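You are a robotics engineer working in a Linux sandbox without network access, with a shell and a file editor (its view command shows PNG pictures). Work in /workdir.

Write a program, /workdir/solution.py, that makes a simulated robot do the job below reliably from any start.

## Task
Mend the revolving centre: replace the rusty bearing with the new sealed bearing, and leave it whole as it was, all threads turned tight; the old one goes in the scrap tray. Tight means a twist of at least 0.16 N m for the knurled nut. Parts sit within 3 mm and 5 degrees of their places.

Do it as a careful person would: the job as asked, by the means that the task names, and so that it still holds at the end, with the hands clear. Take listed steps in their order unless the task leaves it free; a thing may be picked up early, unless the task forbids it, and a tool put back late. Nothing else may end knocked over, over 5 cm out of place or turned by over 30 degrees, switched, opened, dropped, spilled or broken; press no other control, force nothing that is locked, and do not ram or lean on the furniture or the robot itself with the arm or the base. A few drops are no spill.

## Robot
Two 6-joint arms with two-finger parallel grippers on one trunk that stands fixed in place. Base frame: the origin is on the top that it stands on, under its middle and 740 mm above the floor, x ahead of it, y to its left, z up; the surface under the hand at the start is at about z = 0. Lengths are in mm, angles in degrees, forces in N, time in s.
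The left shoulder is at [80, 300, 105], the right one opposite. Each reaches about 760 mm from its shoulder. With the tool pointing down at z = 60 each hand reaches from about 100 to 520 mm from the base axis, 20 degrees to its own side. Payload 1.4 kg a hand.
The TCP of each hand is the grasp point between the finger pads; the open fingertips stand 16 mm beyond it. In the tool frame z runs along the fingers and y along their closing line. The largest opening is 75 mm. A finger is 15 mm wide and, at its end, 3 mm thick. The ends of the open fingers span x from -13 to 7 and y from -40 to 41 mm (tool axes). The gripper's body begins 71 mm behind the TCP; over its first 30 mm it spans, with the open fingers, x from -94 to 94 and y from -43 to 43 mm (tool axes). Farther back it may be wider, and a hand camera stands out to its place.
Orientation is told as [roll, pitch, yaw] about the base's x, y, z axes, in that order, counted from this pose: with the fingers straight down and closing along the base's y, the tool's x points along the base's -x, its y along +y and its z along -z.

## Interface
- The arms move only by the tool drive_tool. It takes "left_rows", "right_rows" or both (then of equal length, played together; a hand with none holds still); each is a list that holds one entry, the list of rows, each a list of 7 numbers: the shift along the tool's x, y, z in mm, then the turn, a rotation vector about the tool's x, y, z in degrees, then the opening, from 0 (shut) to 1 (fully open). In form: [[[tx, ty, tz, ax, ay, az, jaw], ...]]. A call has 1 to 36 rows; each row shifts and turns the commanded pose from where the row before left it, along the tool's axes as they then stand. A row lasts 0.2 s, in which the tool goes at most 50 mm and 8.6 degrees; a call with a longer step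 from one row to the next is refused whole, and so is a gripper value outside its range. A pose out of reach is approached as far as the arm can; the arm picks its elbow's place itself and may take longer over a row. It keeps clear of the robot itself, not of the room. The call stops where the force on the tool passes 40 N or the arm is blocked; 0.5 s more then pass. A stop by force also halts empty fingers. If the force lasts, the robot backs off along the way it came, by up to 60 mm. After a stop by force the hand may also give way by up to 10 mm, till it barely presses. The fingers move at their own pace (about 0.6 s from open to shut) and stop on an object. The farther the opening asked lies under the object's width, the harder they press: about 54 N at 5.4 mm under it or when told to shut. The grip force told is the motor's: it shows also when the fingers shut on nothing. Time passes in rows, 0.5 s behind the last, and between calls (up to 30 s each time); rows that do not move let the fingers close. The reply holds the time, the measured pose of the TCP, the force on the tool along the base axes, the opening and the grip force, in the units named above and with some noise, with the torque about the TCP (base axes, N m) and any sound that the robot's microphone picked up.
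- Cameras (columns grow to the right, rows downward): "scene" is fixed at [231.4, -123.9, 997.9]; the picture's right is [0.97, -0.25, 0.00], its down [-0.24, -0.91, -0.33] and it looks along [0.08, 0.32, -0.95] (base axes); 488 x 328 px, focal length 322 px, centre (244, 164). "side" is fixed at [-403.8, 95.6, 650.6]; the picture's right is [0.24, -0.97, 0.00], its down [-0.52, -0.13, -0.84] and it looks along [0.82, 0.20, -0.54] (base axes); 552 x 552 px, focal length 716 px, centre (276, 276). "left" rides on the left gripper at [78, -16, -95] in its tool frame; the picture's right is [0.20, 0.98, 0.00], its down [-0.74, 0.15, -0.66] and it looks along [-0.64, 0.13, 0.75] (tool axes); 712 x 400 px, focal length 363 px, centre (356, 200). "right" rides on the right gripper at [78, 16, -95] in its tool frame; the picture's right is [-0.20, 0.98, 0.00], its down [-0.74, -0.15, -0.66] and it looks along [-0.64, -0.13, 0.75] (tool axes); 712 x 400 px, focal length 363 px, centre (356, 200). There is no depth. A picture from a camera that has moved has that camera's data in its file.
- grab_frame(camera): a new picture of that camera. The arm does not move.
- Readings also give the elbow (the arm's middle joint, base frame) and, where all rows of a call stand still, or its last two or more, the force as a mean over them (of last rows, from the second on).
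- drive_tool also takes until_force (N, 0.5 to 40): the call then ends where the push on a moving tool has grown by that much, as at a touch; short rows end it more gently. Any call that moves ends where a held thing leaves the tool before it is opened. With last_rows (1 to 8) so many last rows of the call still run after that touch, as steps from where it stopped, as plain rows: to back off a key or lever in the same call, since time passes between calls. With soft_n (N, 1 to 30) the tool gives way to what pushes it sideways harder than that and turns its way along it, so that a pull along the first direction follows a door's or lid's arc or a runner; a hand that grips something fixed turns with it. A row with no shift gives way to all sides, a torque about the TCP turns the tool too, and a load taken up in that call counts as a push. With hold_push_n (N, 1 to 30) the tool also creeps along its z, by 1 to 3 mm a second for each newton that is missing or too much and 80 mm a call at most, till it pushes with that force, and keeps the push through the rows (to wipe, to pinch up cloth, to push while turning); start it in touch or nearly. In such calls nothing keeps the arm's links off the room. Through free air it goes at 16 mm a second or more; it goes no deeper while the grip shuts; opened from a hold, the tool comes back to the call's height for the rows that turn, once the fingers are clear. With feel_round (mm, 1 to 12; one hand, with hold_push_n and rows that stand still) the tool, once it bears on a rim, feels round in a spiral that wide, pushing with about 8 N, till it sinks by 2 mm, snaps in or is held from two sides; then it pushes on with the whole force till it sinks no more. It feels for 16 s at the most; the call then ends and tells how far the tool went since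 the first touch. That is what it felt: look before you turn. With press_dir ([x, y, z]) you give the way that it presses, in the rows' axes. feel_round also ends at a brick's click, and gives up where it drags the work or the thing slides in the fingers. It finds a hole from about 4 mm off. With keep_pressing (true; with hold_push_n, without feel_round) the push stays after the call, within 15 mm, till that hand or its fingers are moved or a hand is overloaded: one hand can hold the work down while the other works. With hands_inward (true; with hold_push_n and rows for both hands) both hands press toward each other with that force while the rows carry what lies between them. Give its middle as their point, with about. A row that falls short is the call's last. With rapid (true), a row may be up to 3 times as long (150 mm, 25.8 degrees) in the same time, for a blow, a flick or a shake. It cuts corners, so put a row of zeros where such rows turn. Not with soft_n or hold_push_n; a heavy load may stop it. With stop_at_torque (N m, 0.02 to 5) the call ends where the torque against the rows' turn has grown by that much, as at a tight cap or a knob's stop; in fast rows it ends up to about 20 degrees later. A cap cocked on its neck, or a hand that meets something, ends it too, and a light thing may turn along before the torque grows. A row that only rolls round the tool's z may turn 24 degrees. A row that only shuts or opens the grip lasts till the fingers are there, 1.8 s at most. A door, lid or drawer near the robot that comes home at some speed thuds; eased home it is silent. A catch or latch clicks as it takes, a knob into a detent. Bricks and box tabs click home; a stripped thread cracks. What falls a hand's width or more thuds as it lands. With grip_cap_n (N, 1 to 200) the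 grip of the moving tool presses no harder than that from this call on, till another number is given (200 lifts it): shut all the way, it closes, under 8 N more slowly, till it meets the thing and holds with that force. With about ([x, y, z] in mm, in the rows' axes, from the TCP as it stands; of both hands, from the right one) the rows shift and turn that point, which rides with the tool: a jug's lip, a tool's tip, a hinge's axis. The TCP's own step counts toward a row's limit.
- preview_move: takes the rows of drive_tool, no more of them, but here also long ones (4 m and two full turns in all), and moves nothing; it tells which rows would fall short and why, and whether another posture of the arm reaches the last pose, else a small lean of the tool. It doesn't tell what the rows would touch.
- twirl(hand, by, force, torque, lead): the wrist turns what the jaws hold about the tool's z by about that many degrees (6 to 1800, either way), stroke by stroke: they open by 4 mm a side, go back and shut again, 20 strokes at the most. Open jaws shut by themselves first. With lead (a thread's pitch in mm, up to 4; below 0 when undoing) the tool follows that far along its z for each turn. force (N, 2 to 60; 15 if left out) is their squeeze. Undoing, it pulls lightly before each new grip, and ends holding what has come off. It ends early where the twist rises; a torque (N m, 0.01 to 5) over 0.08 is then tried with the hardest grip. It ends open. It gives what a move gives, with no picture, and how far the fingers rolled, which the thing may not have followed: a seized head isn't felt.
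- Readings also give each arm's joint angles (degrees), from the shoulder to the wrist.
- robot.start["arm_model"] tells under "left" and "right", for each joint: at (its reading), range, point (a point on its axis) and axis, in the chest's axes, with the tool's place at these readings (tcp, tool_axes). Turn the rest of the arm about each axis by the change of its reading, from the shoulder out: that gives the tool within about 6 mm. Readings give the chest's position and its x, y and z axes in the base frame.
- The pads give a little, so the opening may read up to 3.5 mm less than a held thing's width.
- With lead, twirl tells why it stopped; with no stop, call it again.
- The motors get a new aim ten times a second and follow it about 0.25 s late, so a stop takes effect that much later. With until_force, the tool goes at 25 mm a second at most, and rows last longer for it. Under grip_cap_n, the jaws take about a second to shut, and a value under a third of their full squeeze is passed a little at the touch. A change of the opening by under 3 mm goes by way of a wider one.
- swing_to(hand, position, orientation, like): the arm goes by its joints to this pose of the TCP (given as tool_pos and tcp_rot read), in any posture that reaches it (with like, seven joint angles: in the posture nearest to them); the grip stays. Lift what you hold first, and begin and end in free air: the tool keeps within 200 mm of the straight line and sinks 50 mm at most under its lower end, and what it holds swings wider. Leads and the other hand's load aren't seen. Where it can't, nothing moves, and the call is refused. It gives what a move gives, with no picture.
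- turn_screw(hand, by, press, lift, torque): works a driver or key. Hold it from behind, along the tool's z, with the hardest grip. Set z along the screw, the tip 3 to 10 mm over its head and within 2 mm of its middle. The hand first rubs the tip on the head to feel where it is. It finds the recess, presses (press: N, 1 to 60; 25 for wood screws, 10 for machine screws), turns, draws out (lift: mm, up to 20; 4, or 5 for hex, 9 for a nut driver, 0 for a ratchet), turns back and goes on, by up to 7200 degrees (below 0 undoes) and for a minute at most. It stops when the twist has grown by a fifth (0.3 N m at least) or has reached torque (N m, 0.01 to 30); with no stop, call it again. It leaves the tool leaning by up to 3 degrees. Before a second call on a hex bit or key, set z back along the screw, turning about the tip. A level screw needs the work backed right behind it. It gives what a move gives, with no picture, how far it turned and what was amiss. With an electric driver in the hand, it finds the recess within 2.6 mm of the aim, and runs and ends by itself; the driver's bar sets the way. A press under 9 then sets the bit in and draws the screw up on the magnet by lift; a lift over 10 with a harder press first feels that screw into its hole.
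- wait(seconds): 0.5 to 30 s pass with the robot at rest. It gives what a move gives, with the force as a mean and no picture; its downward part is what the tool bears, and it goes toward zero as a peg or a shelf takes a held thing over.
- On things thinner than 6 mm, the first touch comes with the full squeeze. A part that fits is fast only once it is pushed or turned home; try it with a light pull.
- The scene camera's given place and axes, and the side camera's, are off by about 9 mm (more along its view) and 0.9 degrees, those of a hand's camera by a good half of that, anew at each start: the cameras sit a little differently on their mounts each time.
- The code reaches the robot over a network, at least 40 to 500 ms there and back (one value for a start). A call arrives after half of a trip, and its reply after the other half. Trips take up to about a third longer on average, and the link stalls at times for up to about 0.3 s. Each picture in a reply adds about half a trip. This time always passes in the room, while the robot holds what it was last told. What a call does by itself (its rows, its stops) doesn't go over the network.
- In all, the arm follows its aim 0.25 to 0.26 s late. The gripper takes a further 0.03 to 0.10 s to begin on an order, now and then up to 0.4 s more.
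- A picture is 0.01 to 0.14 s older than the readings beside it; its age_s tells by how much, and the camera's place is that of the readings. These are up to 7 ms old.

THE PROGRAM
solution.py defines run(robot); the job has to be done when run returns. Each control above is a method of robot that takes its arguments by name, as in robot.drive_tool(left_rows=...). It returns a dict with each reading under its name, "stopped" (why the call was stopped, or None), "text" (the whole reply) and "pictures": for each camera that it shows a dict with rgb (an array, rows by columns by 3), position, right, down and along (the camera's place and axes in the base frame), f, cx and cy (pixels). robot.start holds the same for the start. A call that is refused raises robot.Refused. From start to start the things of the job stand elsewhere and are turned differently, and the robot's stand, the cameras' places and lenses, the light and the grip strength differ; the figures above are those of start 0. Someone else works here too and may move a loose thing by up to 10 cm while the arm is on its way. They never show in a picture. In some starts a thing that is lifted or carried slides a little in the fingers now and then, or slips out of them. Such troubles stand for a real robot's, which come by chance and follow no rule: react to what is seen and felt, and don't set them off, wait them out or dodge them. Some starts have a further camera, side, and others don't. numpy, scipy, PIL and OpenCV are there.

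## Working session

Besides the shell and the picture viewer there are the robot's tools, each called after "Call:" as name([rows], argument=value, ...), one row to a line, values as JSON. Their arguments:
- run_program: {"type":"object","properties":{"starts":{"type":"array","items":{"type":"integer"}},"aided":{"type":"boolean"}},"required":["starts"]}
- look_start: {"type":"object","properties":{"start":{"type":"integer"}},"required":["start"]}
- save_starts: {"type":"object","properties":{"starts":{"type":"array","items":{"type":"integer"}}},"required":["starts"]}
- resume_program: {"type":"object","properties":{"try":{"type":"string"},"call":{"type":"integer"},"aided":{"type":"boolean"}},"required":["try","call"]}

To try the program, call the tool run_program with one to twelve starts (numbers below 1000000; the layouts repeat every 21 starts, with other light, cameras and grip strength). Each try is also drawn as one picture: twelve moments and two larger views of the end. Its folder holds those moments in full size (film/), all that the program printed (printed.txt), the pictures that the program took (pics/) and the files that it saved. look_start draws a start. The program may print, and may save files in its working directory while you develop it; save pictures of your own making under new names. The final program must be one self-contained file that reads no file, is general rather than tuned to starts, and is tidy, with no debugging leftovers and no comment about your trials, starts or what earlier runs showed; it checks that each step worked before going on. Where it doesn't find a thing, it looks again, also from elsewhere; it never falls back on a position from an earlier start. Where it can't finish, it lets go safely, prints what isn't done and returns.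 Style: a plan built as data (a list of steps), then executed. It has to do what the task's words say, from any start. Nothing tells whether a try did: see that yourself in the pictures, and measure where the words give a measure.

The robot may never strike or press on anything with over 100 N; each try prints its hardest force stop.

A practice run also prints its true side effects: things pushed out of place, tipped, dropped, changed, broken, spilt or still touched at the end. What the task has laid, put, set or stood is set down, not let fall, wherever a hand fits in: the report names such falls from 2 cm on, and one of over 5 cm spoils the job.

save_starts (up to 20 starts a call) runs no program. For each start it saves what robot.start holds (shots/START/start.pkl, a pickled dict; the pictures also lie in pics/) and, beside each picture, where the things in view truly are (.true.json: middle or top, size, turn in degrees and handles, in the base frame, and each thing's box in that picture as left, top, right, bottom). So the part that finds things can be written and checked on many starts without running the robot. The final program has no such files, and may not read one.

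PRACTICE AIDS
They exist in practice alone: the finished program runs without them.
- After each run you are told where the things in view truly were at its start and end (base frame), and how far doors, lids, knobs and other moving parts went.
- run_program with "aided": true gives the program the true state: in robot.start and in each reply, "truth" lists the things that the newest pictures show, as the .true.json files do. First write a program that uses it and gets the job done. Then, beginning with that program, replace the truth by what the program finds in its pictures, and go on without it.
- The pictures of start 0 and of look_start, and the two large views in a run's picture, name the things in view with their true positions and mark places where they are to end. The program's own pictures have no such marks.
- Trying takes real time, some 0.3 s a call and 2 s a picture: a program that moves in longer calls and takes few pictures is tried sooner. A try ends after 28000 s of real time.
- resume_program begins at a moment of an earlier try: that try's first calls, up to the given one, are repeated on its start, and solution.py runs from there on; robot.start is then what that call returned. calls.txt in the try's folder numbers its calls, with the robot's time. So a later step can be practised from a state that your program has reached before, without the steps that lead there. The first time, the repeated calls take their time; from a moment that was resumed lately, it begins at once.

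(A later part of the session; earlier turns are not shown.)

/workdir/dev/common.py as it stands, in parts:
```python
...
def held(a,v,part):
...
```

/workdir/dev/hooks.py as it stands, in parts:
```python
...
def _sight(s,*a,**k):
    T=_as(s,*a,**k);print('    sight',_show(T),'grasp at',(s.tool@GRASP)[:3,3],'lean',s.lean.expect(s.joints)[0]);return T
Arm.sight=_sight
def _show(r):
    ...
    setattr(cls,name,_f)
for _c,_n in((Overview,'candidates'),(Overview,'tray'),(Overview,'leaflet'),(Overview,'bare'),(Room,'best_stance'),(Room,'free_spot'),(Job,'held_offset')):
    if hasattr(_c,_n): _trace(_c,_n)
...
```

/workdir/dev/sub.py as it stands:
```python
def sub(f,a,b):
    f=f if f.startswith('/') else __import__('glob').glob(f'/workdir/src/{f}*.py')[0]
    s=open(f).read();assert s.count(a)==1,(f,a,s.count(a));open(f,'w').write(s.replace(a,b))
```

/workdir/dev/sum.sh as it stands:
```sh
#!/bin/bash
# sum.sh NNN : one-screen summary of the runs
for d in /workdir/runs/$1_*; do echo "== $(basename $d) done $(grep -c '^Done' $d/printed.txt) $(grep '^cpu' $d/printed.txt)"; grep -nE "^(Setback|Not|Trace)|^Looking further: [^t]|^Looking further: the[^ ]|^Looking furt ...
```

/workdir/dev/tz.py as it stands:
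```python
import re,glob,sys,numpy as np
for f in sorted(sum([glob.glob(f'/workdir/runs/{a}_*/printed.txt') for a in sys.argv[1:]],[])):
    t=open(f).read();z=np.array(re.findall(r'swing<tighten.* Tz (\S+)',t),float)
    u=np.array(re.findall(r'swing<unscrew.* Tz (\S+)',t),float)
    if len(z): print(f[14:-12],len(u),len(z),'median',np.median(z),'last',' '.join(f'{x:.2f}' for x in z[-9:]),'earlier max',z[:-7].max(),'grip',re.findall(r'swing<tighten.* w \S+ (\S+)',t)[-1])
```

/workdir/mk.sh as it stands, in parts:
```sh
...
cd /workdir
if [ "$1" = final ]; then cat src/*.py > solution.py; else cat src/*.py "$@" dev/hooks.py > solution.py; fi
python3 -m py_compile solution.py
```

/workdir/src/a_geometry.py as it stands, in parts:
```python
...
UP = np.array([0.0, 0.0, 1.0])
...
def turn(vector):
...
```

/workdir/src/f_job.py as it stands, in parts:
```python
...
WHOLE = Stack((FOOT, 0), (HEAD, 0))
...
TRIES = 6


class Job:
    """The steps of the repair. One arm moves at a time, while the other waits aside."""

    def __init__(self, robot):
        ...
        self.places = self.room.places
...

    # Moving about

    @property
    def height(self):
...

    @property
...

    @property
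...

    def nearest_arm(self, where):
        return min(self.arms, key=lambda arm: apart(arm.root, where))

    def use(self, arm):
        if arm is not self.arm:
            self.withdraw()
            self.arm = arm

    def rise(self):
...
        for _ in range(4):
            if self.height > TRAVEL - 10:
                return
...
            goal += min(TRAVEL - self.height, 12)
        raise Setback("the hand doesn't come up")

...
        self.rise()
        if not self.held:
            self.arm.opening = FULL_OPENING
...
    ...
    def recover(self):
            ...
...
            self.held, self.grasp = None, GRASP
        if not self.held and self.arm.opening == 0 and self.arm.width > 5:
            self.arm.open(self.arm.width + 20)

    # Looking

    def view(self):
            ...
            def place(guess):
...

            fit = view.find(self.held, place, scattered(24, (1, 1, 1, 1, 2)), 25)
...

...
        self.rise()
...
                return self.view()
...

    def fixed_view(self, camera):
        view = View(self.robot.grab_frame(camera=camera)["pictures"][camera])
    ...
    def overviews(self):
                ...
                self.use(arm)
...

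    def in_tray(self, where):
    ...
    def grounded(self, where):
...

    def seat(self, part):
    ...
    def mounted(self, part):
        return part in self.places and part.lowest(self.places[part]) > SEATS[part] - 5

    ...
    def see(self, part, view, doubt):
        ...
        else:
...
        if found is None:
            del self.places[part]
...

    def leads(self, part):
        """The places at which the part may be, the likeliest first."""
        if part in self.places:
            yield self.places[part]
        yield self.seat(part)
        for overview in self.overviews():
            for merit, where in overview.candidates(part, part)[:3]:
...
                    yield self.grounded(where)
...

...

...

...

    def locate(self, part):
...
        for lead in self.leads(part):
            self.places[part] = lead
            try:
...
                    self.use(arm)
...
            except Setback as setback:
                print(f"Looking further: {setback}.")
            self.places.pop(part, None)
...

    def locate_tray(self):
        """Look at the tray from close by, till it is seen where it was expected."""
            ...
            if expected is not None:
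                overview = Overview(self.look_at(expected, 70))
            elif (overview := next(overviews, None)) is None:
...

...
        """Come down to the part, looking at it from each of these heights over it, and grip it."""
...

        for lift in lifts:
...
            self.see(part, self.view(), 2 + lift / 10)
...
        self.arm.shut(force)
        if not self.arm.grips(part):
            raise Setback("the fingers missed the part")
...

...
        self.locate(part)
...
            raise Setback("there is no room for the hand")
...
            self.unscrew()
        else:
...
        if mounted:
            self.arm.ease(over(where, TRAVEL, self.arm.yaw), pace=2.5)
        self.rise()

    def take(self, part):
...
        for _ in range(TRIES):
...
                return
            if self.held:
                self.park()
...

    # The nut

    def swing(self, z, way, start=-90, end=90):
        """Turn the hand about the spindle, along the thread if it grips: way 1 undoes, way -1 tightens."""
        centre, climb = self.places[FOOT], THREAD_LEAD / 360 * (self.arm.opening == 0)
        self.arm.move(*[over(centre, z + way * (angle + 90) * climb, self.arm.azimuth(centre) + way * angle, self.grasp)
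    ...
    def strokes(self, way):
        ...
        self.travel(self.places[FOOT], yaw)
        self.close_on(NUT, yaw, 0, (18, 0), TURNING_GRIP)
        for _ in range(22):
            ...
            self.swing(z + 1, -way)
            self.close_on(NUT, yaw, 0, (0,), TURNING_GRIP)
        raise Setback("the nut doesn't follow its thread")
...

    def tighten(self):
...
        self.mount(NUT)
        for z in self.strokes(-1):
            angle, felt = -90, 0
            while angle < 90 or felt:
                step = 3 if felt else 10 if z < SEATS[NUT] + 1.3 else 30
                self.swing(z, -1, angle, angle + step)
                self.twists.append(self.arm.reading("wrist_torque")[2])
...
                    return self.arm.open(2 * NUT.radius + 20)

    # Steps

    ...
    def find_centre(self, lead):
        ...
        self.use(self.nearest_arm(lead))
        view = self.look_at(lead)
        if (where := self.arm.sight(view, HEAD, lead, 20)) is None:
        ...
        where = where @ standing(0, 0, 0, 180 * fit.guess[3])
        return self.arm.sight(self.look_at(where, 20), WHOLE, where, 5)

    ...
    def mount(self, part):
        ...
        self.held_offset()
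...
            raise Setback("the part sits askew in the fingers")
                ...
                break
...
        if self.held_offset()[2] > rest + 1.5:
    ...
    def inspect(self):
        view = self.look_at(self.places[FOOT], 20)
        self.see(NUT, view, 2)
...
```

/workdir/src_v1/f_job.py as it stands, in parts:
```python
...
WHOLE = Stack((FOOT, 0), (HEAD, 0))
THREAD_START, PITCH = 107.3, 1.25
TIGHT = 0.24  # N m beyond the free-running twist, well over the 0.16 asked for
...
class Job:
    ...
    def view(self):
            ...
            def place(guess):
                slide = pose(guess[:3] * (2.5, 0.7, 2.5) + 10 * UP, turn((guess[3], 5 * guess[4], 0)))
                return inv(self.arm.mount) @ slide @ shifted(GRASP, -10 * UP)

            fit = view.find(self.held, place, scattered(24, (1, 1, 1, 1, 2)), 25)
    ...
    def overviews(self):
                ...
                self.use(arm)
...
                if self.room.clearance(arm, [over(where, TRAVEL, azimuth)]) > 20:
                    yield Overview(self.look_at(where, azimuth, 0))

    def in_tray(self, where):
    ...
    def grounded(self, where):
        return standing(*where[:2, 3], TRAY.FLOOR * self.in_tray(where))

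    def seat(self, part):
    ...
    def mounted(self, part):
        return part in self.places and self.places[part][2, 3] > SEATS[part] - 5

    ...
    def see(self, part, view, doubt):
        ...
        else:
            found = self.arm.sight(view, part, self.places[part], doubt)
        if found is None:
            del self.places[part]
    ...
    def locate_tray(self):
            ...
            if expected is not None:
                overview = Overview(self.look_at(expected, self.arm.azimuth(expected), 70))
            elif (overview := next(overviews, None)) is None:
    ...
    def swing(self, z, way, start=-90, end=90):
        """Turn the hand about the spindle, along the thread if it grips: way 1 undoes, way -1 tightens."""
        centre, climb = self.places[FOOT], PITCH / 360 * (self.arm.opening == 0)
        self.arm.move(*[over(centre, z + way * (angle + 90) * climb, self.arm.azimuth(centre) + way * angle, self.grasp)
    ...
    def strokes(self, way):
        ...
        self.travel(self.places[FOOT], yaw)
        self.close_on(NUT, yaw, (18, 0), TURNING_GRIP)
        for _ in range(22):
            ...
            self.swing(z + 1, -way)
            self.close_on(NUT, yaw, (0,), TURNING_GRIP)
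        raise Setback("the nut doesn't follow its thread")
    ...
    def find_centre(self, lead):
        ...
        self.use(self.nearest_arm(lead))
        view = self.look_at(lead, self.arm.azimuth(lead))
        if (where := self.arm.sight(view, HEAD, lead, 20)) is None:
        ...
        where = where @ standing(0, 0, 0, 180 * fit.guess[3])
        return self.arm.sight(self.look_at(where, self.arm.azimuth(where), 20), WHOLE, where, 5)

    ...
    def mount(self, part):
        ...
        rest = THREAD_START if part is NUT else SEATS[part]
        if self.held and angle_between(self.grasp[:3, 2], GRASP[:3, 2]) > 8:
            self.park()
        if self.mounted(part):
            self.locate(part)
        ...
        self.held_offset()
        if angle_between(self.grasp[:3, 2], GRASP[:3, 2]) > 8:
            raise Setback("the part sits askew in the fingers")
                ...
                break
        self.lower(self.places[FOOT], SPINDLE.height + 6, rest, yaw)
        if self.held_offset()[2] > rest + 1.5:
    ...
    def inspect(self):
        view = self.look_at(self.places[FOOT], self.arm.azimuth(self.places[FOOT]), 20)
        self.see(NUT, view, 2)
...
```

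```bash
cd /workdir && diff -rq src src_v1; grep -c "best_stance" src/e_room.py; cd dev && python3 - <<'E'
from sub import sub
F='/workdir/src/f_job.py'
def between(a,b,new):
    s=open(F).read();i=s.index(a);j=s.index(b,i);open(F,'w').write(s[:i]+new+s[j:])
between('THREAD_START, PITCH','class Job:','''THREAD_START, THREAD_LEAD = 107.3, 1.25
SNUG, TIGHT = 0.2, 0.35  # N m beyond the free-running twist; 0.16 is asked for
CARRYING_GRIP, TURNING_GRIP = 18, 45  # N
TRIES = 6


''')
sub('f_','PITCH / 360','THREAD_LEAD / 360')
between('        self.held, self.grasp = None, GRASP\n        self.scene_shift','    # Looking','''        self.held, self.pitch, self.grasp = None, 0.0, GRASP
        self.fallen, self.scene_shift, self.twists = set(), np.zeros(3), []

    # Moving about

    @property
    def height(self):
        """The height at which a well held part's bottom would be."""
        return (self.arm.tool @ GRASP)[2, 3]

    @property
    def askew(self):
        return abs(pitch_of(self.grasp)) > 8

    @property
    def worker(self):
        return self.nearest_arm(self.places[FOOT])

    def nearest_arm(self, where):
        return min(self.arms, key=lambda arm: apart(arm.root, where))

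    def use(self, arm):
        if arm is not self.arm:
            self.withdraw()
            self.arm = arm

    def rise(self):
        here, yaw, hand = self.arm.tool @ GRASP, self.arm.yaw, pitched(pitch_of(inv(self.arm.tool)))
        goal = TRAVEL
        for _ in range(4):
            if self.height > TRAVEL - 10:
                return
            self.arm.move(over(here, goal, yaw, hand), pace=12)
            goal += min(TRAVEL - self.height, 12)
        raise Setback("the hand doesn't come up")

    def travel(self, where, yaw, pitch=0):
        self.rise()
        if not self.held:
            self.arm.opening = FULL_OPENING
        z = TRAVEL + 20 * self.askew
        if not (route := self.room.route(self.arm, where, yaw, z)):
            raise Setback("there is no free way")
        self.arm.move(*route, over(route[-1] @ GRASP, z, yaw, pitched(pitch)), pace=25)

    def withdraw(self):
        azimuth = 80 * np.sign(self.arm.root[1, 3])
        self.travel(self.arm.root @ standing(0, 0, 0, azimuth) @ standing(200, 0), azimuth)

    def recover(self):
        """After a setback, let go of what isn't carried and note a part that was lost."""
        if self.held and not self.arm.grips(self.held):
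            here = self.arm.tool @ GRASP
            over_spindle = apart(here, self.places[FOOT]) < 10
            self.places[self.held] = self.seat(self.held) if over_spindle else self.grounded(here)
            self.fallen.add(self.held)
            self.held, self.grasp = None, GRASP
        if not self.held and self.arm.opening == 0 and self.arm.width > 5:
            self.arm.open(self.arm.width + 20)

''')
sub('f_','''                slide = pose(guess[:3] * (2.5, 0.7, 2.5) + 10 * UP, turn((guess[3], 5 * guess[4], 0)))
                return inv(self.arm.mount) @ slide @ shifted(GRASP, -10 * UP)
''','''                slide = pose(guess[:3] * (2.5, 0.7, 2.5), turn((guess[3], 0, 0)))
                return inv(self.arm.mount) @ slide @ pitched(self.pitch + 5 * guess[4])
''')
between('    def look_at(','    def fixed_view','''    def look_at(self, where, back=45):
        """A picture of the place, best with the hand that far short of it."""
        self.rise()
        for short, turned in product((back, 0, 110), (0, 45, -45, 90, -90)):
            yaw = self.arm.azimuth(where) + turned
            vantage = standing(*where[:2, 3], 0, yaw) @ standing(-short, 0)
            if (route := self.room.route(self.arm, vantage, yaw)) and self.arm.faces(route[-1], where):
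                self.travel(vantage, yaw)
                return self.view()
        raise Setback("the place can't be looked at")

''')
sub('f_','''                where = arm.root @ standing(0, 0, 0, azimuth) @ standing(125, 0)
                if self.room.clearance(arm, [over(where, TRAVEL, azimuth)]) > 20:
                    yield Overview(self.look_at(where, azimuth, 0))
''','''                yield Overview(self.look_at(arm.root @ standing(0, 0, 0, azimuth) @ standing(170, 0)))
''')
sub('f_','''        return standing(*where[:2, 3], TRAY.FLOOR * self.in_tray(where))
''','''        """An upright pose on what lies under the place."""
        on_foot = (np.abs((inv(self.places[FOOT]) @ where)[:2, 3]) < FOOT.BLOCK[:2]).all()
        return standing(*where[:2, 3], 2 * FOOT.BLOCK[2] if on_foot else TRAY.FLOOR * self.in_tray(where))
''')
sub('f_','self.places[part][2, 3] > SEATS[part] - 5','part.lowest(self.places[part]) > SEATS[part] - 5')
sub('f_','''            found = self.arm.sight(view, part, self.places[part], doubt)
''','''            view.blockers.append((Stack((FOOT, 0), (SPINDLE, 0)), inv(view.pose) @ self.places[FOOT]))
            found = self.arm.sight(view, part, self.places[part], doubt, fallen=part in self.fallen)
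            if found is not None and part in (RUSTY, SEALED) and tilt(found) > 100:
                found = part.tumbled(found, (180, 0, 0))
''')
between('    def leads(','    def locate_tray','''    def leads(self, part):
        """The places at which the part may be, the likeliest first."""
        if part in self.places:
            yield self.places[part]
        yield self.seat(part)
        for overview in self.overviews():
            for merit, where in overview.candidates(part, part)[:3]:
                if merit > 0.2 and self.room.gaps(where[:3, 3] + 5 * UP) > -4:
                    yield self.grounded(where)
        for x, y in product((-1, 1), repeat=2):
            for nook in (self.places[FOOT] @ standing(30 * x, 25 * y), self.places[FOOT] @ standing(55 * x, 45 * y)):
                yield self.grounded(nook)

    def stance(self, part):
        """The best yaw and pitch for gripping a loose part, or None."""
        def cost(tool):
            across, along = (inv(tool) @ self.places[part])[1:3, 2].clip(-1, 1)
            return 1.7 * np.degrees(np.arccos(-along)) + 0.3 * np.degrees(np.arcsin(across)) ** 2

        return self.room.best_stance(self.arm, self.stand_in(part), part, cost)

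    def stand_in(self, part):
        """Where an upright part would stand to be gripped at the same point as this one."""
        point = carry(self.places[part] @ inv(GRASP), PINCH) - carry(inv(GRASP), PINCH)
        return standing(*point[:2], max(point[2], part.lowest(self.places[part])))

    def locate(self, part):
        """Find the part with a hand that can grip it."""
        for lead in self.leads(part):
            self.places[part] = lead
            try:
                for arm in sorted(self.arms, key=lambda arm: apart(arm.root, lead) - 120 * (arm is self.worker)):
                    self.use(arm)
                    if self.mounted(part) or self.stance(part):
                        return self.see(part, self.look_at(lead, 20 if self.mounted(part) else 45), 15)
            except Setback as setback:
                print(f"Looking further: {setback}.")
            self.places.pop(part, None)
        self.fallen.add(part)
        raise Setback("the part isn't found within reach")

''')
sub('f_','self.look_at(expected, self.arm.azimuth(expected), 70)','self.look_at(expected, 70)')
between('    def close_on(','    # The nut','''    def close_on(self, part, yaw, pitch, lifts, force=CARRYING_GRIP):
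        """Come down to the part, looking at it from each of these heights over it, and grip it."""
        def goal(lift):
            stand = self.stand_in(part)
            return over(stand, stand[2, 3] + lift + abs(pitch) / 15, yaw, pitched(pitch))

        for lift in lifts:
            self.arm.settle(goal(lift), 2.5 + lift / 10)
            self.see(part, self.view(), 2 + lift / 10)
        self.arm.settle(goal(0), 1.3)
        grasp = inv(self.arm.tool) @ self.places[part]
        if abs(grasp[1, 2]) > 0.4:
            raise Setback("the part lies across the fingers")
        self.arm.shut(force)
        if not self.arm.grips(part):
            raise Setback("the fingers missed the part")
        self.pitch = pitch_of(grasp)

    def pick_up(self, part):
        self.locate(part)
        where, mounted = self.stand_in(part), self.mounted(part)
        if not (stance := (self.arm.azimuth(where), 0) if mounted else self.stance(part)):
            raise Setback("there is no room for the hand")
        self.travel(where, *stance)
        if mounted and part is NUT:
            self.unscrew()
        else:
            self.close_on(part, *stance, (35, 0) if mounted else (55, 20, 0))
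        self.held, self.grasp, where = part, pitched(self.pitch), self.places.pop(part)
        self.fallen.discard(part)
        if mounted:
            self.arm.ease(over(where, TRAVEL, self.arm.yaw), pace=2.5)
        self.rise()

    def take(self, part):
        """Get the part squarely into the hand that works on the centre, by way of the table if need be."""
        for _ in range(TRIES):
            if self.held is part and self.arm is self.worker and not self.askew:
                return
            if self.held:
                self.park()
            self.pick_up(part)
        raise Setback("the part doesn't come to sit squarely in the fingers")

    def lower(self, start, gap):
        """Ease the tool down from the start till the held part rests, which it should after that gap."""
        heights = [self.height]
        for depth in np.arange(5, gap + 35, 5):
            self.arm.ease(shifted(start, -depth * UP))
            heights.append(self.height)
            if len(heights) > 3 and heights[-3] - heights[-1] < 3:
                return
        raise Setback("the part finds no rest")

    def let_go(self, where):
        part, self.held, self.grasp = self.held, None, GRASP
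        self.places[part] = where
        self.arm.open(2 * part.radius + 20)
        self.see(part, self.view(), 8 if part in self.fallen else 4)

    def set_down(self, where, on=None):
        """Set the held part down there, as nearly upright as the hand can turn it."""
        def goal(lift):
            tool = over(where, 0, yaw, pitched(pitch))
            return shifted(tool, (where[2, 3] + lift - self.held.lowest(tool @ self.grasp)) * UP)

        if not (stance := self.room.best_stance(self.arm, where, on, lambda tool: 1.7 * tilt(tool @ self.grasp))):
            raise Setback("there is no room for the hand")
        yaw, pitch = stance
        self.travel(where, yaw, pitch)
        self.arm.move(goal(40), pace=15)
        self.view()
        self.arm.move(goal(12), pace=6)
        self.lower(goal(12), 12)
        resting = self.arm.tool @ self.grasp
        if self.held.lowest(resting) > where[2, 3] + 12:
            raise Setback("something lies under the part")
        if tilt(resting) > 15:
            self.fallen.add(self.held)
        self.let_go(standing(*carry(resting, self.held.height / 2 * UP)[:2], where[2, 3]))

    def park(self):
        """Set the held part down on a bare spot of the table."""
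        for _ in range(5):
            spot = self.room.free_spot({self.arm, self.worker})
            if Overview(self.look_at(spot)).bare(spot):
                return self.set_down(spot)
            self.room.taken.append(spot)
        raise Setback("no bare spot is found")

''')
sub('f_','self.close_on(NUT, yaw, (18, 0)','self.close_on(NUT, yaw, 0, (18, 0)')
sub('f_','self.close_on(NUT, yaw, (0,)','self.close_on(NUT, yaw, 0, (0,)')
between('    def tighten(','    # Steps','''    def tighten(self):
        """Run the nut down in steps, shorter near its seat, till the twist has risen and stays up."""
        self.mount(NUT)
        for z in self.strokes(-1):
            angle, felt = -90, 0
            while angle < 90 or felt:
                step = 3 if felt else 10 if z < SEATS[NUT] + 1.3 else 30
                self.swing(z, -1, angle, angle + step)
                self.twists.append(self.arm.reading("wrist_torque")[2])
                angle, twist = angle + step, self.twists[-1] - np.median(self.twists)
                felt = felt + 1 if twist > SNUG and angle < 105 else 0
                if felt > 10 or felt > 1 and twist > TIGHT:
                    return self.arm.open(2 * NUT.radius + 20)

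''')
sub('f_','self.look_at(lead, self.arm.azimuth(lead))','self.look_at(lead)')
sub('f_','self.look_at(where, self.arm.azimuth(where), 20)','self.look_at(where, 20)')
sub('f_','self.look_at(self.places[FOOT], self.arm.azimuth(self.places[FOOT]), 20)','self.look_at(self.places[FOOT], 20)')
sub('f_','''        if self.held and angle_between(self.grasp[:3, 2], GRASP[:3, 2]) > 8:
            self.park()
''','')
sub('f_','if angle_between(self.grasp[:3, 2], GRASP[:3, 2]) > 8:','if self.askew:')
sub('f_','self.lower(self.places[FOOT], SPINDLE.height + 6, rest, yaw)','self.lower(over(self.places[FOOT], SPINDLE.height + 6, yaw, self.grasp), SPINDLE.height + 6 - rest)')
s=open('hooks.py').read().replace("angle_between(r[:3,2],UP)","tilt(r)").replace("'best_yaw'","'best_stance'").replace("None if T is None else T[:3,3]","_show(T)")
open('hooks.py','w').write(s)
E
cd .. && ./mk.sh
```

```text
Files src/a_geometry.py and src_v1/a_geometry.py differ
Files src/b_shapes.py and src_v1/b_shapes.py differ
Files src/d_arm.py and src_v1/d_arm.py differ
Files src/e_room.py and src_v1/e_room.py differ
1
```

Call:
run_program(starts=[33,34,45], aided=true)

```text
start 33: the program ran to its end; ended at 1082 s after 516 calls; force stops 0; side effects: none; picture: runs/023_start33/film.png
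truly, at the start (base frame, mm): sealed bearing middle [149.0, 217.0, 8.0], turned 159.0 degrees; cone head middle [215.0, 300.0, 79.0], turned -90.0 degrees; knurled nut middle [215.0, 300.0, 108.0], turned -90.0 degrees; scrap top [267.0, 547.0, 4.0], turned -60.0 degrees; leaflet middle [484.0, 408.0, 133.0], turned -94.0 degrees; scrap tray middle [267.0, 547.0, 15.0], turned -60.0 degrees
truly, at the end (base frame, mm): cone head middle [215.0, 300.0, 79.0], turned -89.0 degrees; knurled nut middle [215.0, 300.0, 108.0], turned 43.0 degrees; rusty bearing middle [272.0, 549.0, 12.0], turned -42.0 degrees; scrap top [267.0, 547.0, 4.0], turned -60.0 degrees; scrap tray middle [267.0, 547.0, 15.0], turned -60.0 degrees; leaflet middle [484.0, 408.0, 133.0], turned -94.0 degrees; red tape gun middle [189.0, -906.0, 29.0], turned 10.0 degrees

start 34: the program ran to its end; ended at 1145 s after 520 calls; force stops 0; side effects: none; picture: runs/023_start34/film.png
truly, at the start (base frame, mm): sealed bearing middle [196.0, 122.0, 8.0], turned -56.0 degrees; cone head middle [293.0, 131.0, 79.0], turned -135.0 degrees; knurled nut middle [293.0, 131.0, 108.0], turned -135.0 degrees; scrap top [534.0, 289.0, 4.0], turned -140.0 degrees; scrap tray middle [534.0, 289.0, 15.0], turned -140.0 degrees; leaflet middle [547.0, -21.0, 133.0], turned -147.0 degrees
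truly, at the end (base frame, mm): sealed bearing middle [293.0, 131.0, 66.0], turned 51.0 degrees; cone head middle [293.0, 131.0, 79.0], turned -135.0 degrees; knurled nut middle [293.0, 131.0, 108.0], turned 14.0 degrees; rusty bearing middle [536.0, 292.0, 12.0], turned -149.0 degrees; scrap top [534.0, 289.0, 4.0], turned -140.0 degrees

start 45: the program ran to its end; ended at 1265 s after 544 calls; force stops 0; side effects: none; picture: runs/023_start45/film.png
truly, at the start (base frame, mm): sealed bearing middle [123.0, -179.0, 8.0], turned 45.0 degrees; cone head middle [265.0, 50.0, 79.0], turned -90.0 degrees; knurled nut middle [265.0, 50.0, 108.0], turned -90.0 degrees; scrap top [261.0, 283.0, 4.0], turned -59.0 degrees; scrap tray middle [261.0, 283.0, 15.0], turned -59.0 degrees; leaflet middle [515.0, -34.0, 133.0], turned -100.0 degrees
truly, at the end (base frame, mm): sealed bearing middle [265.0, 50.0, 66.0], turned -97.0 degrees; cone head middle [265.0, 50.0, 79.0], turned -91.0 degrees; knurled nut middle [265.0, 50.0, 108.0], turned 72.0 degrees; rusty bearing middle [264.0, 287.0, 12.0], turned -45.0 degrees; scrap top [261.0, 283.0, 4.0], turned -59.0 degrees; scrap tray middle [261.0, 283.0, 15.0], turned -59.0 degrees
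```

```bash
cd /workdir && dev/sum.sh 023 130 6; python3 dev/tz.py 023; grep -h best_stance runs/023*/printed.txt | tr -d '\n' | sed 's/ *best_stance *//g'
```

```text
== 023_start33 done 10 cpu 120 views 77
== 023_start34 done 10 cpu 112 views 79
== 023_start45 done 10 cpu 115 views 84
023_start33 13 93 median 0.06 last 0.08 0.06 0.16 0.20 0.33 0.34 0.32 0.41 0.45 earlier max 0.11 grip 43.1
023_start34 13 95 median 0.07 last 0.07 0.09 0.09 0.15 0.22 0.33 0.37 0.34 0.63 earlier max 0.12 grip 42.6
023_start45 13 84 median 0.07 last 0.07 0.06 0.06 0.07 0.21 0.29 0.37 0.35 0.50 earlier max 0.11 grip 41.5
(-42.75 0)(-58.41 0)(48.40 0)(-13.02 0)(-8.93 0)(-58.42 0)(-58.78 0)(-23.01 0)(-23.26 0)(41.55 0)(-60.28 0)(-51.44 0)(-142.88 0)(-143.86 0)(-60.33 0)(-60.17 0)(42.50 0)(42.56 0)(-73.06 0)(-16.53 0)(-4.21 0)(31.57 0)(29.75 0)(152.36 0)(-126.82 0)(-146.21 0)(-116.67 0)(-15.86 0)(-73.19 0)(-72.48 0)
```

```bash
cd /workdir && wc -l src/*.py && cat mk.sh
```

```text
   69 src/a_geometry.py
  183 src/b_shapes.py
  173 src/c_vision.py
  109 src/c_wmap.py
  292 src/d_arm.py
   98 src/e_room.py
  503 src/f_job.py
 1427 total
#!/bin/bash
# mk.sh [extra dev files]: dev build with logging hooks; mk.sh final: clean build
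cd /workdir
if [ "$1" = final ]; then cat src/*.py > solution.py; else cat src/*.py "$@" dev/hooks.py > solution.py; fi
python3 -m py_compile solution.py
```

```bash
cd /workdir && cat src/a_geometry.py src/b_shapes.py src/c_vision.py
```

```text
"""Replace the rusty bearing of the revolving centre with the sealed one.

Lengths are in mm and angles in degrees. A pose is a 4 x 4 matrix. Things are
found by fitting the edges of their known shapes to the pictures.
"""
from functools import cache
from itertools import chain, product

import cv2
import numpy as np
from numpy.linalg import inv, norm
from scipy.spatial import ConvexHull
from scipy.spatial.transform import Rotation

# ---------------------------------------------------------------- geometry

UP = np.array([0.0, 0.0, 1.0])
FINGERS_DOWN = np.diag([-1.0, 1.0, -1.0])


def turn(vector):
    """The rotation matrix of a rotation vector."""
    return cv2.Rodrigues(np.radians(np.array(vector, float)))[0]


def turn_vector(axes):
    return Rotation.from_matrix(axes).as_rotvec(degrees=True)


def pose(position=(0, 0, 0), axes=np.eye(3)):
    result = np.eye(4)
    result[:3, :3], result[:3, 3] = axes, position
    return result


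def standing(x, y, z=0.0, yaw=0.0):
    return pose((x, y, z), turn((0, 0, yaw)))


def shifted(start, shift):
    return pose(shift) @ start


def carry(by, points):
    return np.asarray(points, float) @ by[:3, :3].T + by[:3, 3]


def heading(vector):
    return np.degrees(np.arctan2(vector[1], vector[0]))


def wrapped(angle):
    return (angle + 180) % 360 - 180


def apart(one, other):
    """The level distance between two poses."""
    return norm(one[:2, 3] - other[:2, 3])


def ramp(values, none, full):
    return np.clip((values - none) / (full - none), 0, 1)


def tilt(where):
    """The angle between the pose's z axis and that of its frame."""
    return np.degrees(np.arctan2(norm(where[:2, 2]), where[2, 2]))


# ------------------------------------------------------------------ shapes
# A shape lists its edges as rows of point, tangent and tone. Seen from the eye
# an edge runs anticlockwise round its inner side; the tone tells how that side
# differs from the outer one. Its hulls are sets of points that together enclose it.

ANY, DARK, BRIGHT, BLUE, NOT_BLUE = range(5)
TONES = np.array([[0, 0, 0], [-0.3, -0.75, -0.6], [0.58, 0.58, 0.58], [-0.8, -0.4, 1.0], [0.8, 0.4, -1.0]])


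def corners(x, y, height):
    """The corners of a box that stands round the origin."""
    return np.array(list(product((-x, x), (-y, y), (0, height))))


def line(a, b, count, tone=ANY):
    a, b = np.array(a, float), np.array(b, float)
    share = (np.arange(count)[:, None] + 0.5) / count
    return np.c_[a + share * (b - a), np.tile([*(b - a) / norm(b - a), tone], (count, 1))]


def circle(radius, z, tone=ANY, x=0.0):
    count = int(8 + 2.2 * radius)
    angle = np.arange(count) * 2 * np.pi / count
    cos, sin, one = np.cos(angle), np.sin(angle), np.ones(count)
    return np.c_[x + radius * cos, radius * sin, z * one, -sin, cos, 0 * one, tone * one]


def box_outline(middle, half, radius, eye, tone, spacing=3.5):
    """The outline of a box whose edges are rounded by the radius."""
    half = np.array(half, float) - radius
    edges = []
    for along, one, other in ((0, 1, 2), (1, 2, 0), (2, 0, 1)):
        axis = np.eye(3)[along]
        for signs in ((1, 1), (1, -1), (-1, 1), (-1, -1)):
            corner = np.zeros(3)
            corner[[one, other]] = signs
            centre = middle + corner * half
            sight = (eye - centre) * (1 - axis)
            if sight[one] * signs[0] * sight[other] * signs[1] >= 0:
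                continue
            out = np.zeros(3)
            out[[one, other]] = np.abs(sight[[other, one]]) * signs / norm(sight)
            way = axis * half * np.sign(sight[one] * out[other] - sight[other] * out[one])
            centre = centre + radius * out
            edges.append(line(centre - way, centre + way, int(2 * half[along] / spacing) + 1, tone))
    return edges


class Round:
    """A turned part about its z axis, from the (z, radius) corners of its outside and bore."""

    def __init__(self, outside, bore=((0, 0),), rims=(), rims_below=()):
        self.outside, self.bore = np.array(outside, float), np.array(bore, float)
        self.height, self.radius = self.outside.max(axis=0)
        self.rims = [circle(*rim) for rim in rims]
        self.rims_below = [circle(*rim) * (1, 1, 1, -1, -1, -1, 1) for rim in rims_below]
        self.hulls = [[turn(yaw * UP) @ (radius, 0, z) for z, radius in outside for yaw in range(0, 360, 30)]]

    def lowest(self, where):
        """The height of its lowest point at that pose."""
        return where[2, 3] + (self.outside @ (where[2, 2], -norm(where[:2, 2]))).min()

    def tumbled(self, where, rotation):
        """Its pose after a rotation about its middle, resting as low as before."""
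        middle = self.height / 2 * UP
        turned = where @ pose(middle, turn(rotation)) @ pose(-middle)
        return shifted(turned, (self.lowest(where) - self.lowest(turned)) * UP)

    def holds(self, points, margin=0.0):
        radius, z = np.hypot(points[..., 0], points[..., 1]), points[..., 2]
        return ((z > self.outside[0, 0] - margin) & (z < self.height + margin)
                & (radius < np.interp(z, *self.outside.T) + margin)
                & (radius >= np.interp(z, *self.bore.T) - margin))

    def edges(self, eye):
        edges = self.rims + (self.rims_below if eye[2] < 0 else [])
        for (z0, r0), (z1, r1) in zip(self.outside, self.outside[1:]):
            if z1 - z0 < 5:
                continue
            cos = (r0 + (r1 - r0) * (eye[2] - z0) / (z1 - z0)) / (norm(eye[:2]) + 1e-9)
            if abs(cos) < 0.95:
                for side in (1, -1):
                    angle = np.arctan2(eye[1], eye[0]) + side * np.arccos(cos)
                    out = np.array([np.cos(angle), np.sin(angle), 0])
                    ends = [r0 * out + z0 * UP, r1 * out + z1 * UP][::side]
                    edges.append(line(*ends, int((z1 - z0) / 3)))
        return np.vstack(edges)


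class Foot:
    """The centre's block, with a bolted lug at each end."""
    BLOCK, ROUNDING = np.array([39.63, 34.62, 15.55]), 2.8
    LUGS = np.array([62.2, 11.8, 3.8])
    BOLT_X, BOLT_RADIUS, BOLT_TOP = 52.33, 4.62, 10.2
    hulls = [corners(40, 35, 31), corners(62, 12, 10)]

    def holds(self, points, margin=0.0):
        beyond = np.abs(points - self.BLOCK[2] * UP) - (self.BLOCK - self.ROUNDING)
        return ((norm(np.maximum(beyond, 0), axis=-1) < self.ROUNDING + margin)
                | (np.abs(points - self.LUGS[2] * UP) < self.LUGS + margin).all(axis=-1))

    def edges(self, eye):
        return np.vstack(
            box_outline(self.BLOCK[2] * UP, self.BLOCK, self.ROUNDING, eye, DARK)
            + box_outline(self.LUGS[2] * UP, self.LUGS, 0.3, eye, DARK, 2.5)
            + [circle(self.BOLT_RADIUS, self.BOLT_TOP, BRIGHT, x) for x in (self.BOLT_X, -self.BOLT_X)])


class Stack:
    """Shapes on one axis, each at its height."""

    def __init__(self, *layers):
        self.layers = layers

    def holds(self, points, margin=0.0):
        return np.any([shape.holds(points - z * UP, margin) for shape, z in self.layers], axis=0)

    def edges(self, eye):
        return np.vstack([shape.edges(eye - z * UP) + z * np.eye(7)[2] for shape, z in self.layers])


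class Fingers:
    """Both fingers at an opening, in the tool frame."""
    FRONT, TIP, HEEL, SLOPE, FLARE = 6.5, 16.1, -5.4, 0.82, 0.5
    THICKNESS = np.array([(-50.0, 23.9), (-10.8, 7.55), (16.1, 2.76)])

    def __init__(self, opening):
        self.half = opening / 2

    def back(self, z):
        return self.HEEL - self.SLOPE * (self.TIP - z)

    def holds(self, points, margin=0.0):
        x, y, z = points[..., 0], np.abs(points[..., 1]) - self.half, points[..., 2]
        return ((z < self.TIP + margin) & (x < self.FRONT + margin) & (x > self.back(z) - margin)
                & (y > -margin) & (y < np.interp(z, *self.THICKNESS.T) + margin))

    def outline(self, side):
        points = [(self.FRONT, self.half + thickness, z) for z, thickness in self.THICKNESS]
        points += [(self.FRONT, self.half, self.TIP), (self.HEEL, self.half, self.TIP),
                   (self.back(-25), self.half + self.FLARE, -25)]
        return (np.array(points) * (1, side, 1))[::side]

    def edges(self, eye):
        return np.vstack([line(a, b, int(2 + 3 * np.sqrt(norm(b - a))), DARK) for side in (1, -1)
                          for a, b in zip(self.outline(side), self.outline(side)[1:])])


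class Leaflet:
    """The leaflet's sloping sheet."""
    SHEET = [(210, 37, 265), (-210, 37, 265), (-210, -96, 2), (210, -96, 2)]
    SIDES = np.vstack([line(a, b, 36, BRIGHT) for a, b in zip(SHEET, SHEET[1:] + SHEET[:1])])
    hulls = [np.vstack([SHEET, corners(210, 96, 2)])]

    def holds(self, points, margin=0.0):
        return np.zeros(points.shape[:-1], bool)

    def edges(self, eye):
        return self.SIDES


class Tray:
    """The scrap tray's four walls."""
    HALF, FLOOR = np.array([75, 55]), 4.0
    hulls = ([corners(3, 55, 30) + (x, 0, 0) for x in (-72, 72)]
             + [corners(75, 3, 30) + (0, y, 0) for y in (-52, 52)])


def bearing(seal_tone, race_tone):
    top, bottom = ([(17.8, z, seal_tone), (13.47, z, race_tone), (10.43, z)] for z in (16, 0))
    return Round([(0, 21), (16, 21)], [(0, 10.43)], [(21, 16), (21, 0)] + top, bottom)


FOOT, LEAFLET, TRAY = Foot(), Leaflet(), Tray()
SPINDLE = Round([(30, 15.7), (50.3, 15.7), (52, 13), (58, 13), (58.01, 10), (72, 10), (74, 8), (74.01, 6),
                 (99, 6), (100, 4), (109.5, 4), (111, 2.9)], rims=[(15.7, 50.3, BRIGHT), (2.9, 111)])
NUT = Round([(0, 8.5), (6.1, 8.5), (6.13, 12.8), (16, 12.8)], [(0, 4.32)],
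            [(12.8, 16), (12.8, 6.13), (4.32, 16)], [(8.5, 0), (4.32, 0)])
CONE = Round([(0, 27.5), (21.8, 27.5), (40, 14.47)], [(15, 21.4), (15.01, 6.42)],
             [(27.5, 0), (27.5, 21.8), (14.47, 40), (6.42, 40)], [(21.4, 0), (6.42, 15)])
SEALED, RUSTY = bearing(BLUE, NOT_BLUE), bearing(DARK, BRIGHT)


# ------------------------------------------------------------------ vision

class Fit:
    """A shape fitted to a picture: its pose in the camera's frame and how well it fits."""

    def __init__(self, guess, placed, information, matched, seen):
        self.guess, self.pose, self.information = guess, placed, information
        self.score = matched / (seen + 10)


class View:
    """One picture, with the means to fit shapes to it.

    A fit varies a guess whose entries are standard normal beforehand; the
    function `place` turns the guess into the shape's pose in the camera's frame.
    """
    DIRECTIONS = 16
    RAY_STEPS = np.r_[0.8, 1.5:40:1.5, 40:150:3]

    def __init__(self, picture):
        self.rgb = np.asarray(picture["rgb"], np.float32)
        self.size = np.array(self.rgb.shape[1::-1])
        self.focal, self.centre = picture["f"], np.array([picture["cx"], picture["cy"]]) - 0.5
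        axes = np.column_stack([picture["right"], picture["down"], picture["along"]])
        self.pose = pose(picture["position"], Rotation.from_matrix(axes).as_matrix())
        level = np.median(self.rgb[: len(self.rgb) // 2, :, 1]) + 4
        image = cv2.GaussianBlur(110 * np.sqrt((self.rgb + 4) / level), (0, 0), 0.7)
        self.slopes = [cv2.Scharr(image, -1, *order, scale=1 / 32) for order in ((1, 0), (0, 1))]
        self.blockers = []
        self.responses = {}

    def pixels(self, points):
        """The pixels of points given in the camera's frame."""
        return self.focal * points[..., :2] / np.maximum(points[..., 2:], 1) + self.centre

    def project(self, points):
        return self.pixels(carry(inv(self.pose), points))

    def on_level(self, pixels, z):
        """Where the rays through the pixels meet the height z."""
        flat = (np.asarray(pixels, float) - self.centre) / self.focal
        rays = flat @ self.pose[:3, :2].T + self.pose[:3, 2]
        return self.pose[:3, 3] + rays * (z - self.pose[2, 3]) / np.minimum(rays[..., 2:], -1e-3)

    def within(self, pixels, border=2):
        return ((pixels >= border) & (pixels <= self.size - 1 - border)).all(axis=-1)

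    def visible(self, shape, placed, blockers=()):
        """The shape's edges that neither it nor a blocker hides."""
        eye = inv(placed)[:3, 3]
        edges = shape.edges(eye)
        rays = eye - edges[:, :3]
        rays /= norm(rays, axis=1, keepdims=True)
        path = edges[:, None, :3] + rays[:, None] * self.RAY_STEPS[:, None]
        hidden = shape.holds(path, -0.05)
        for blocker, where in blockers:
            hidden |= blocker.holds(carry(inv(where) @ placed, path), 1.0)
        return edges[~hidden.any(axis=1)]

    def blocked(self):
        """Which pixels show a blocker."""
        columns, rows = np.meshgrid(*(np.arange(2, size, 5) for size in self.size))
        rays = np.dstack([(np.dstack([columns, rows]) - self.centre) / self.focal, np.ones(rows.shape)])
        points = rays[:, :, None] * np.arange(40, 170, 3)[:, None]
        mask = np.zeros(rows.shape, np.uint8)
        for blocker, where in self.blockers:
            mask |= blocker.holds(carry(inv(where), points), 3.0).any(axis=-1)
        return cv2.resize(mask, self.rgb.shape[1::-1]) > 0

    def drawn(self, edges, placed):
        """The pixels of the edges and their inward normals."""
        pixels = self.pixels(carry(placed, edges[:, :3]))
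        along = self.pixels(carry(placed, edges[:, :3] + 0.1 * edges[:, 3:6])) - pixels
        return pixels, along[:, ::-1] * (1, -1) / (norm(along, axis=1, keepdims=True) + 1e-9)

    @staticmethod
    def strength(across, along, tones):
        """How much the colour slopes across and along an edge speak for it."""
        plain = norm(across, axis=-1) - norm(along, axis=-1)
        toned = (across * tones).sum(axis=-1) - np.abs((along * tones).sum(axis=-1))
        return np.maximum(np.where(tones.any(axis=-1), toned, plain), 0)

    def nearest_edges(self, pixels, normals, tones, reach):
        """The offset of the picture's edge along each normal, and its strength."""
        steps = np.arange(-reach - 0.5, reach + 0.6, 0.5)
        where = (pixels[:, None] + normals[:, None] * steps[:, None]).astype(np.float32)
        dx, dy = (cv2.remap(slope, where, None, cv2.INTER_CUBIC) for slope in self.slopes)
        nx, ny, tones = normals[:, :1, None], normals[:, 1:, None], TONES[tones.astype(int), None]
        across = dx * nx + dy * ny
        profile = self.strength(across, 0 * across, tones)
        before, here, after = profile[:, :-2], profile[:, 1:-1], profile[:, 2:]
        strength = self.strength(across, dx * ny - dy * nx, tones)[:, 1:-1]
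        strength = strength * ((here >= before) & (here > after))
        offsets = steps[1:-1] + 0.25 * (before - after) / np.minimum(before - 2 * here + after, -1e-6)
        merit = strength / (strength + 4) * np.exp(-(steps[1:-1] / reach) ** 2)
        best = np.arange(len(pixels)), merit.argmax(axis=1)
        return np.clip(offsets[best], -reach, reach), strength[best]

    def response(self, tone, direction):
        """A padded map of how well each pixel suits an edge of that tone and direction."""
        if (tone, direction) not in self.responses:
            angle = 2 * np.pi * direction / self.DIRECTIONS
            cos, sin, (dx, dy) = float(np.cos(angle)), float(np.sin(angle)), self.slopes
            strength = self.strength(dx * cos + dy * sin, dx * sin - dy * cos, np.float32(TONES[tone]))
            response = cv2.GaussianBlur(strength / (strength + 3), (0, 0), 1.0)
            self.responses[tone, direction] = response
        return self.responses[tone, direction]

    def slide(self, edges, placed, reach):
        """The best shift of the drawn edges within reach pixels, and its merit."""
        pixels, normals = self.drawn(edges, placed)
        directions = np.round(heading(normals.T) / 360 * self.DIRECTIONS).astype(int) % self.DIRECTIONS
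        total = np.zeros((2 * reach + 1, 2 * reach + 1), np.float32)
        corners = np.round(pixels).astype(int) - reach
        lows, highs = np.maximum(corners, 0), np.minimum(corners + len(total), self.size)
        for (x, y), (x0, y0), (x1, y1), tone, direction in zip(
                corners.tolist(), lows.tolist(), highs.tolist(), edges[:, 6], directions):
            if x1 > x0 and y1 > y0:
                total[y0 - y:y1 - y, x0 - x:x1 - x] += self.response(int(tone), direction)[y0:y1, x0:x1]
        _, merit, _, best = cv2.minMaxLoc(total)
        return np.array(best) - reach, merit / max(len(edges), 1)

    def motion(self, points, place, guess):
        """How the points' pixels change with each entry of the guess."""
        here = self.pixels(carry(place(guess), points))
        return np.stack([(self.pixels(carry(place(guess + step), points)) - here) / 1e-3
                         for step in 1e-3 * np.eye(len(guess))], axis=-1)

    def refine(self, shape, place, guess, reaches=(5, 4, 3, 2, 2, 1.5, 1.5)):
        """Pull the shape's edges onto the picture's."""
        unit = np.eye(len(guess))
        for reach in reaches:
            edges = self.visible(shape, place(guess), self.blockers)
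            edges = edges[self.within(self.drawn(edges, place(guess))[0])]
            if len(edges) < 12:
                return Fit(guess, place(guess), 0 * unit, 0, 0)
            pixels, normals = self.drawn(edges, place(guess))
            offsets, strength = self.nearest_edges(pixels, normals, edges[:, 6], reach)
            slope = np.einsum("ni,nik->nk", normals, self.motion(edges[:, :3], place, guess))
            trust, step = strength ** 2 / (strength ** 2 + 9), np.zeros(len(guess))
            for scale in (reach, reach / 2, reach / 3, reach / 4):
                weights = 2 * trust / (1 + ((offsets - slope @ step) / scale) ** 2)
                information = slope.T @ (weights[:, None] * slope)
                step = np.linalg.solve(information + unit, slope.T @ (weights * offsets) - guess)
            guess = guess + step
        matched = (np.abs(offsets - slope @ step) < 0.8) & (strength > 1.2)
        return Fit(guess, place(guess), information, matched.sum(), len(edges))

    def find(self, shape, place, guesses, reach, kept=4):
        """Slide the shape over the picture from each guess, and refine the most promising."""
        trials = []
        for guess in guesses:
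            edges = self.visible(shape, place(guess))
            shift, merit = self.slide(edges, place(guess), reach)
            trials.append((merit, guess, edges[::3, :3], shift))
        fits = [self.refine(shape, place, guesses[0])]
        for _, guess, points, shift in sorted(trials, key=lambda trial: -trial[0])[:kept]:
            goal = self.pixels(carry(place(guess), points)) + shift
            for _ in range(3):
                slope = self.motion(points, place, guess).reshape(-1, len(guess)) / 4
                miss = (goal - self.pixels(carry(place(guess), points))).ravel() / 4
                guess = guess + np.linalg.solve(slope.T @ slope + np.eye(len(guess)), slope.T @ miss - guess)
            fits.append(self.refine(shape, place, guess))
        return max(fits, key=lambda fit: fit.score - 0.003 * fit.guess @ fit.guess)


def scattered(count, spread):
    """Guesses to search from: the expected one, then others with that spread."""
    guesses = np.random.default_rng(0).normal(size=(count, len(spread))) * spread
    guesses[0] = 0
    return guesses
```

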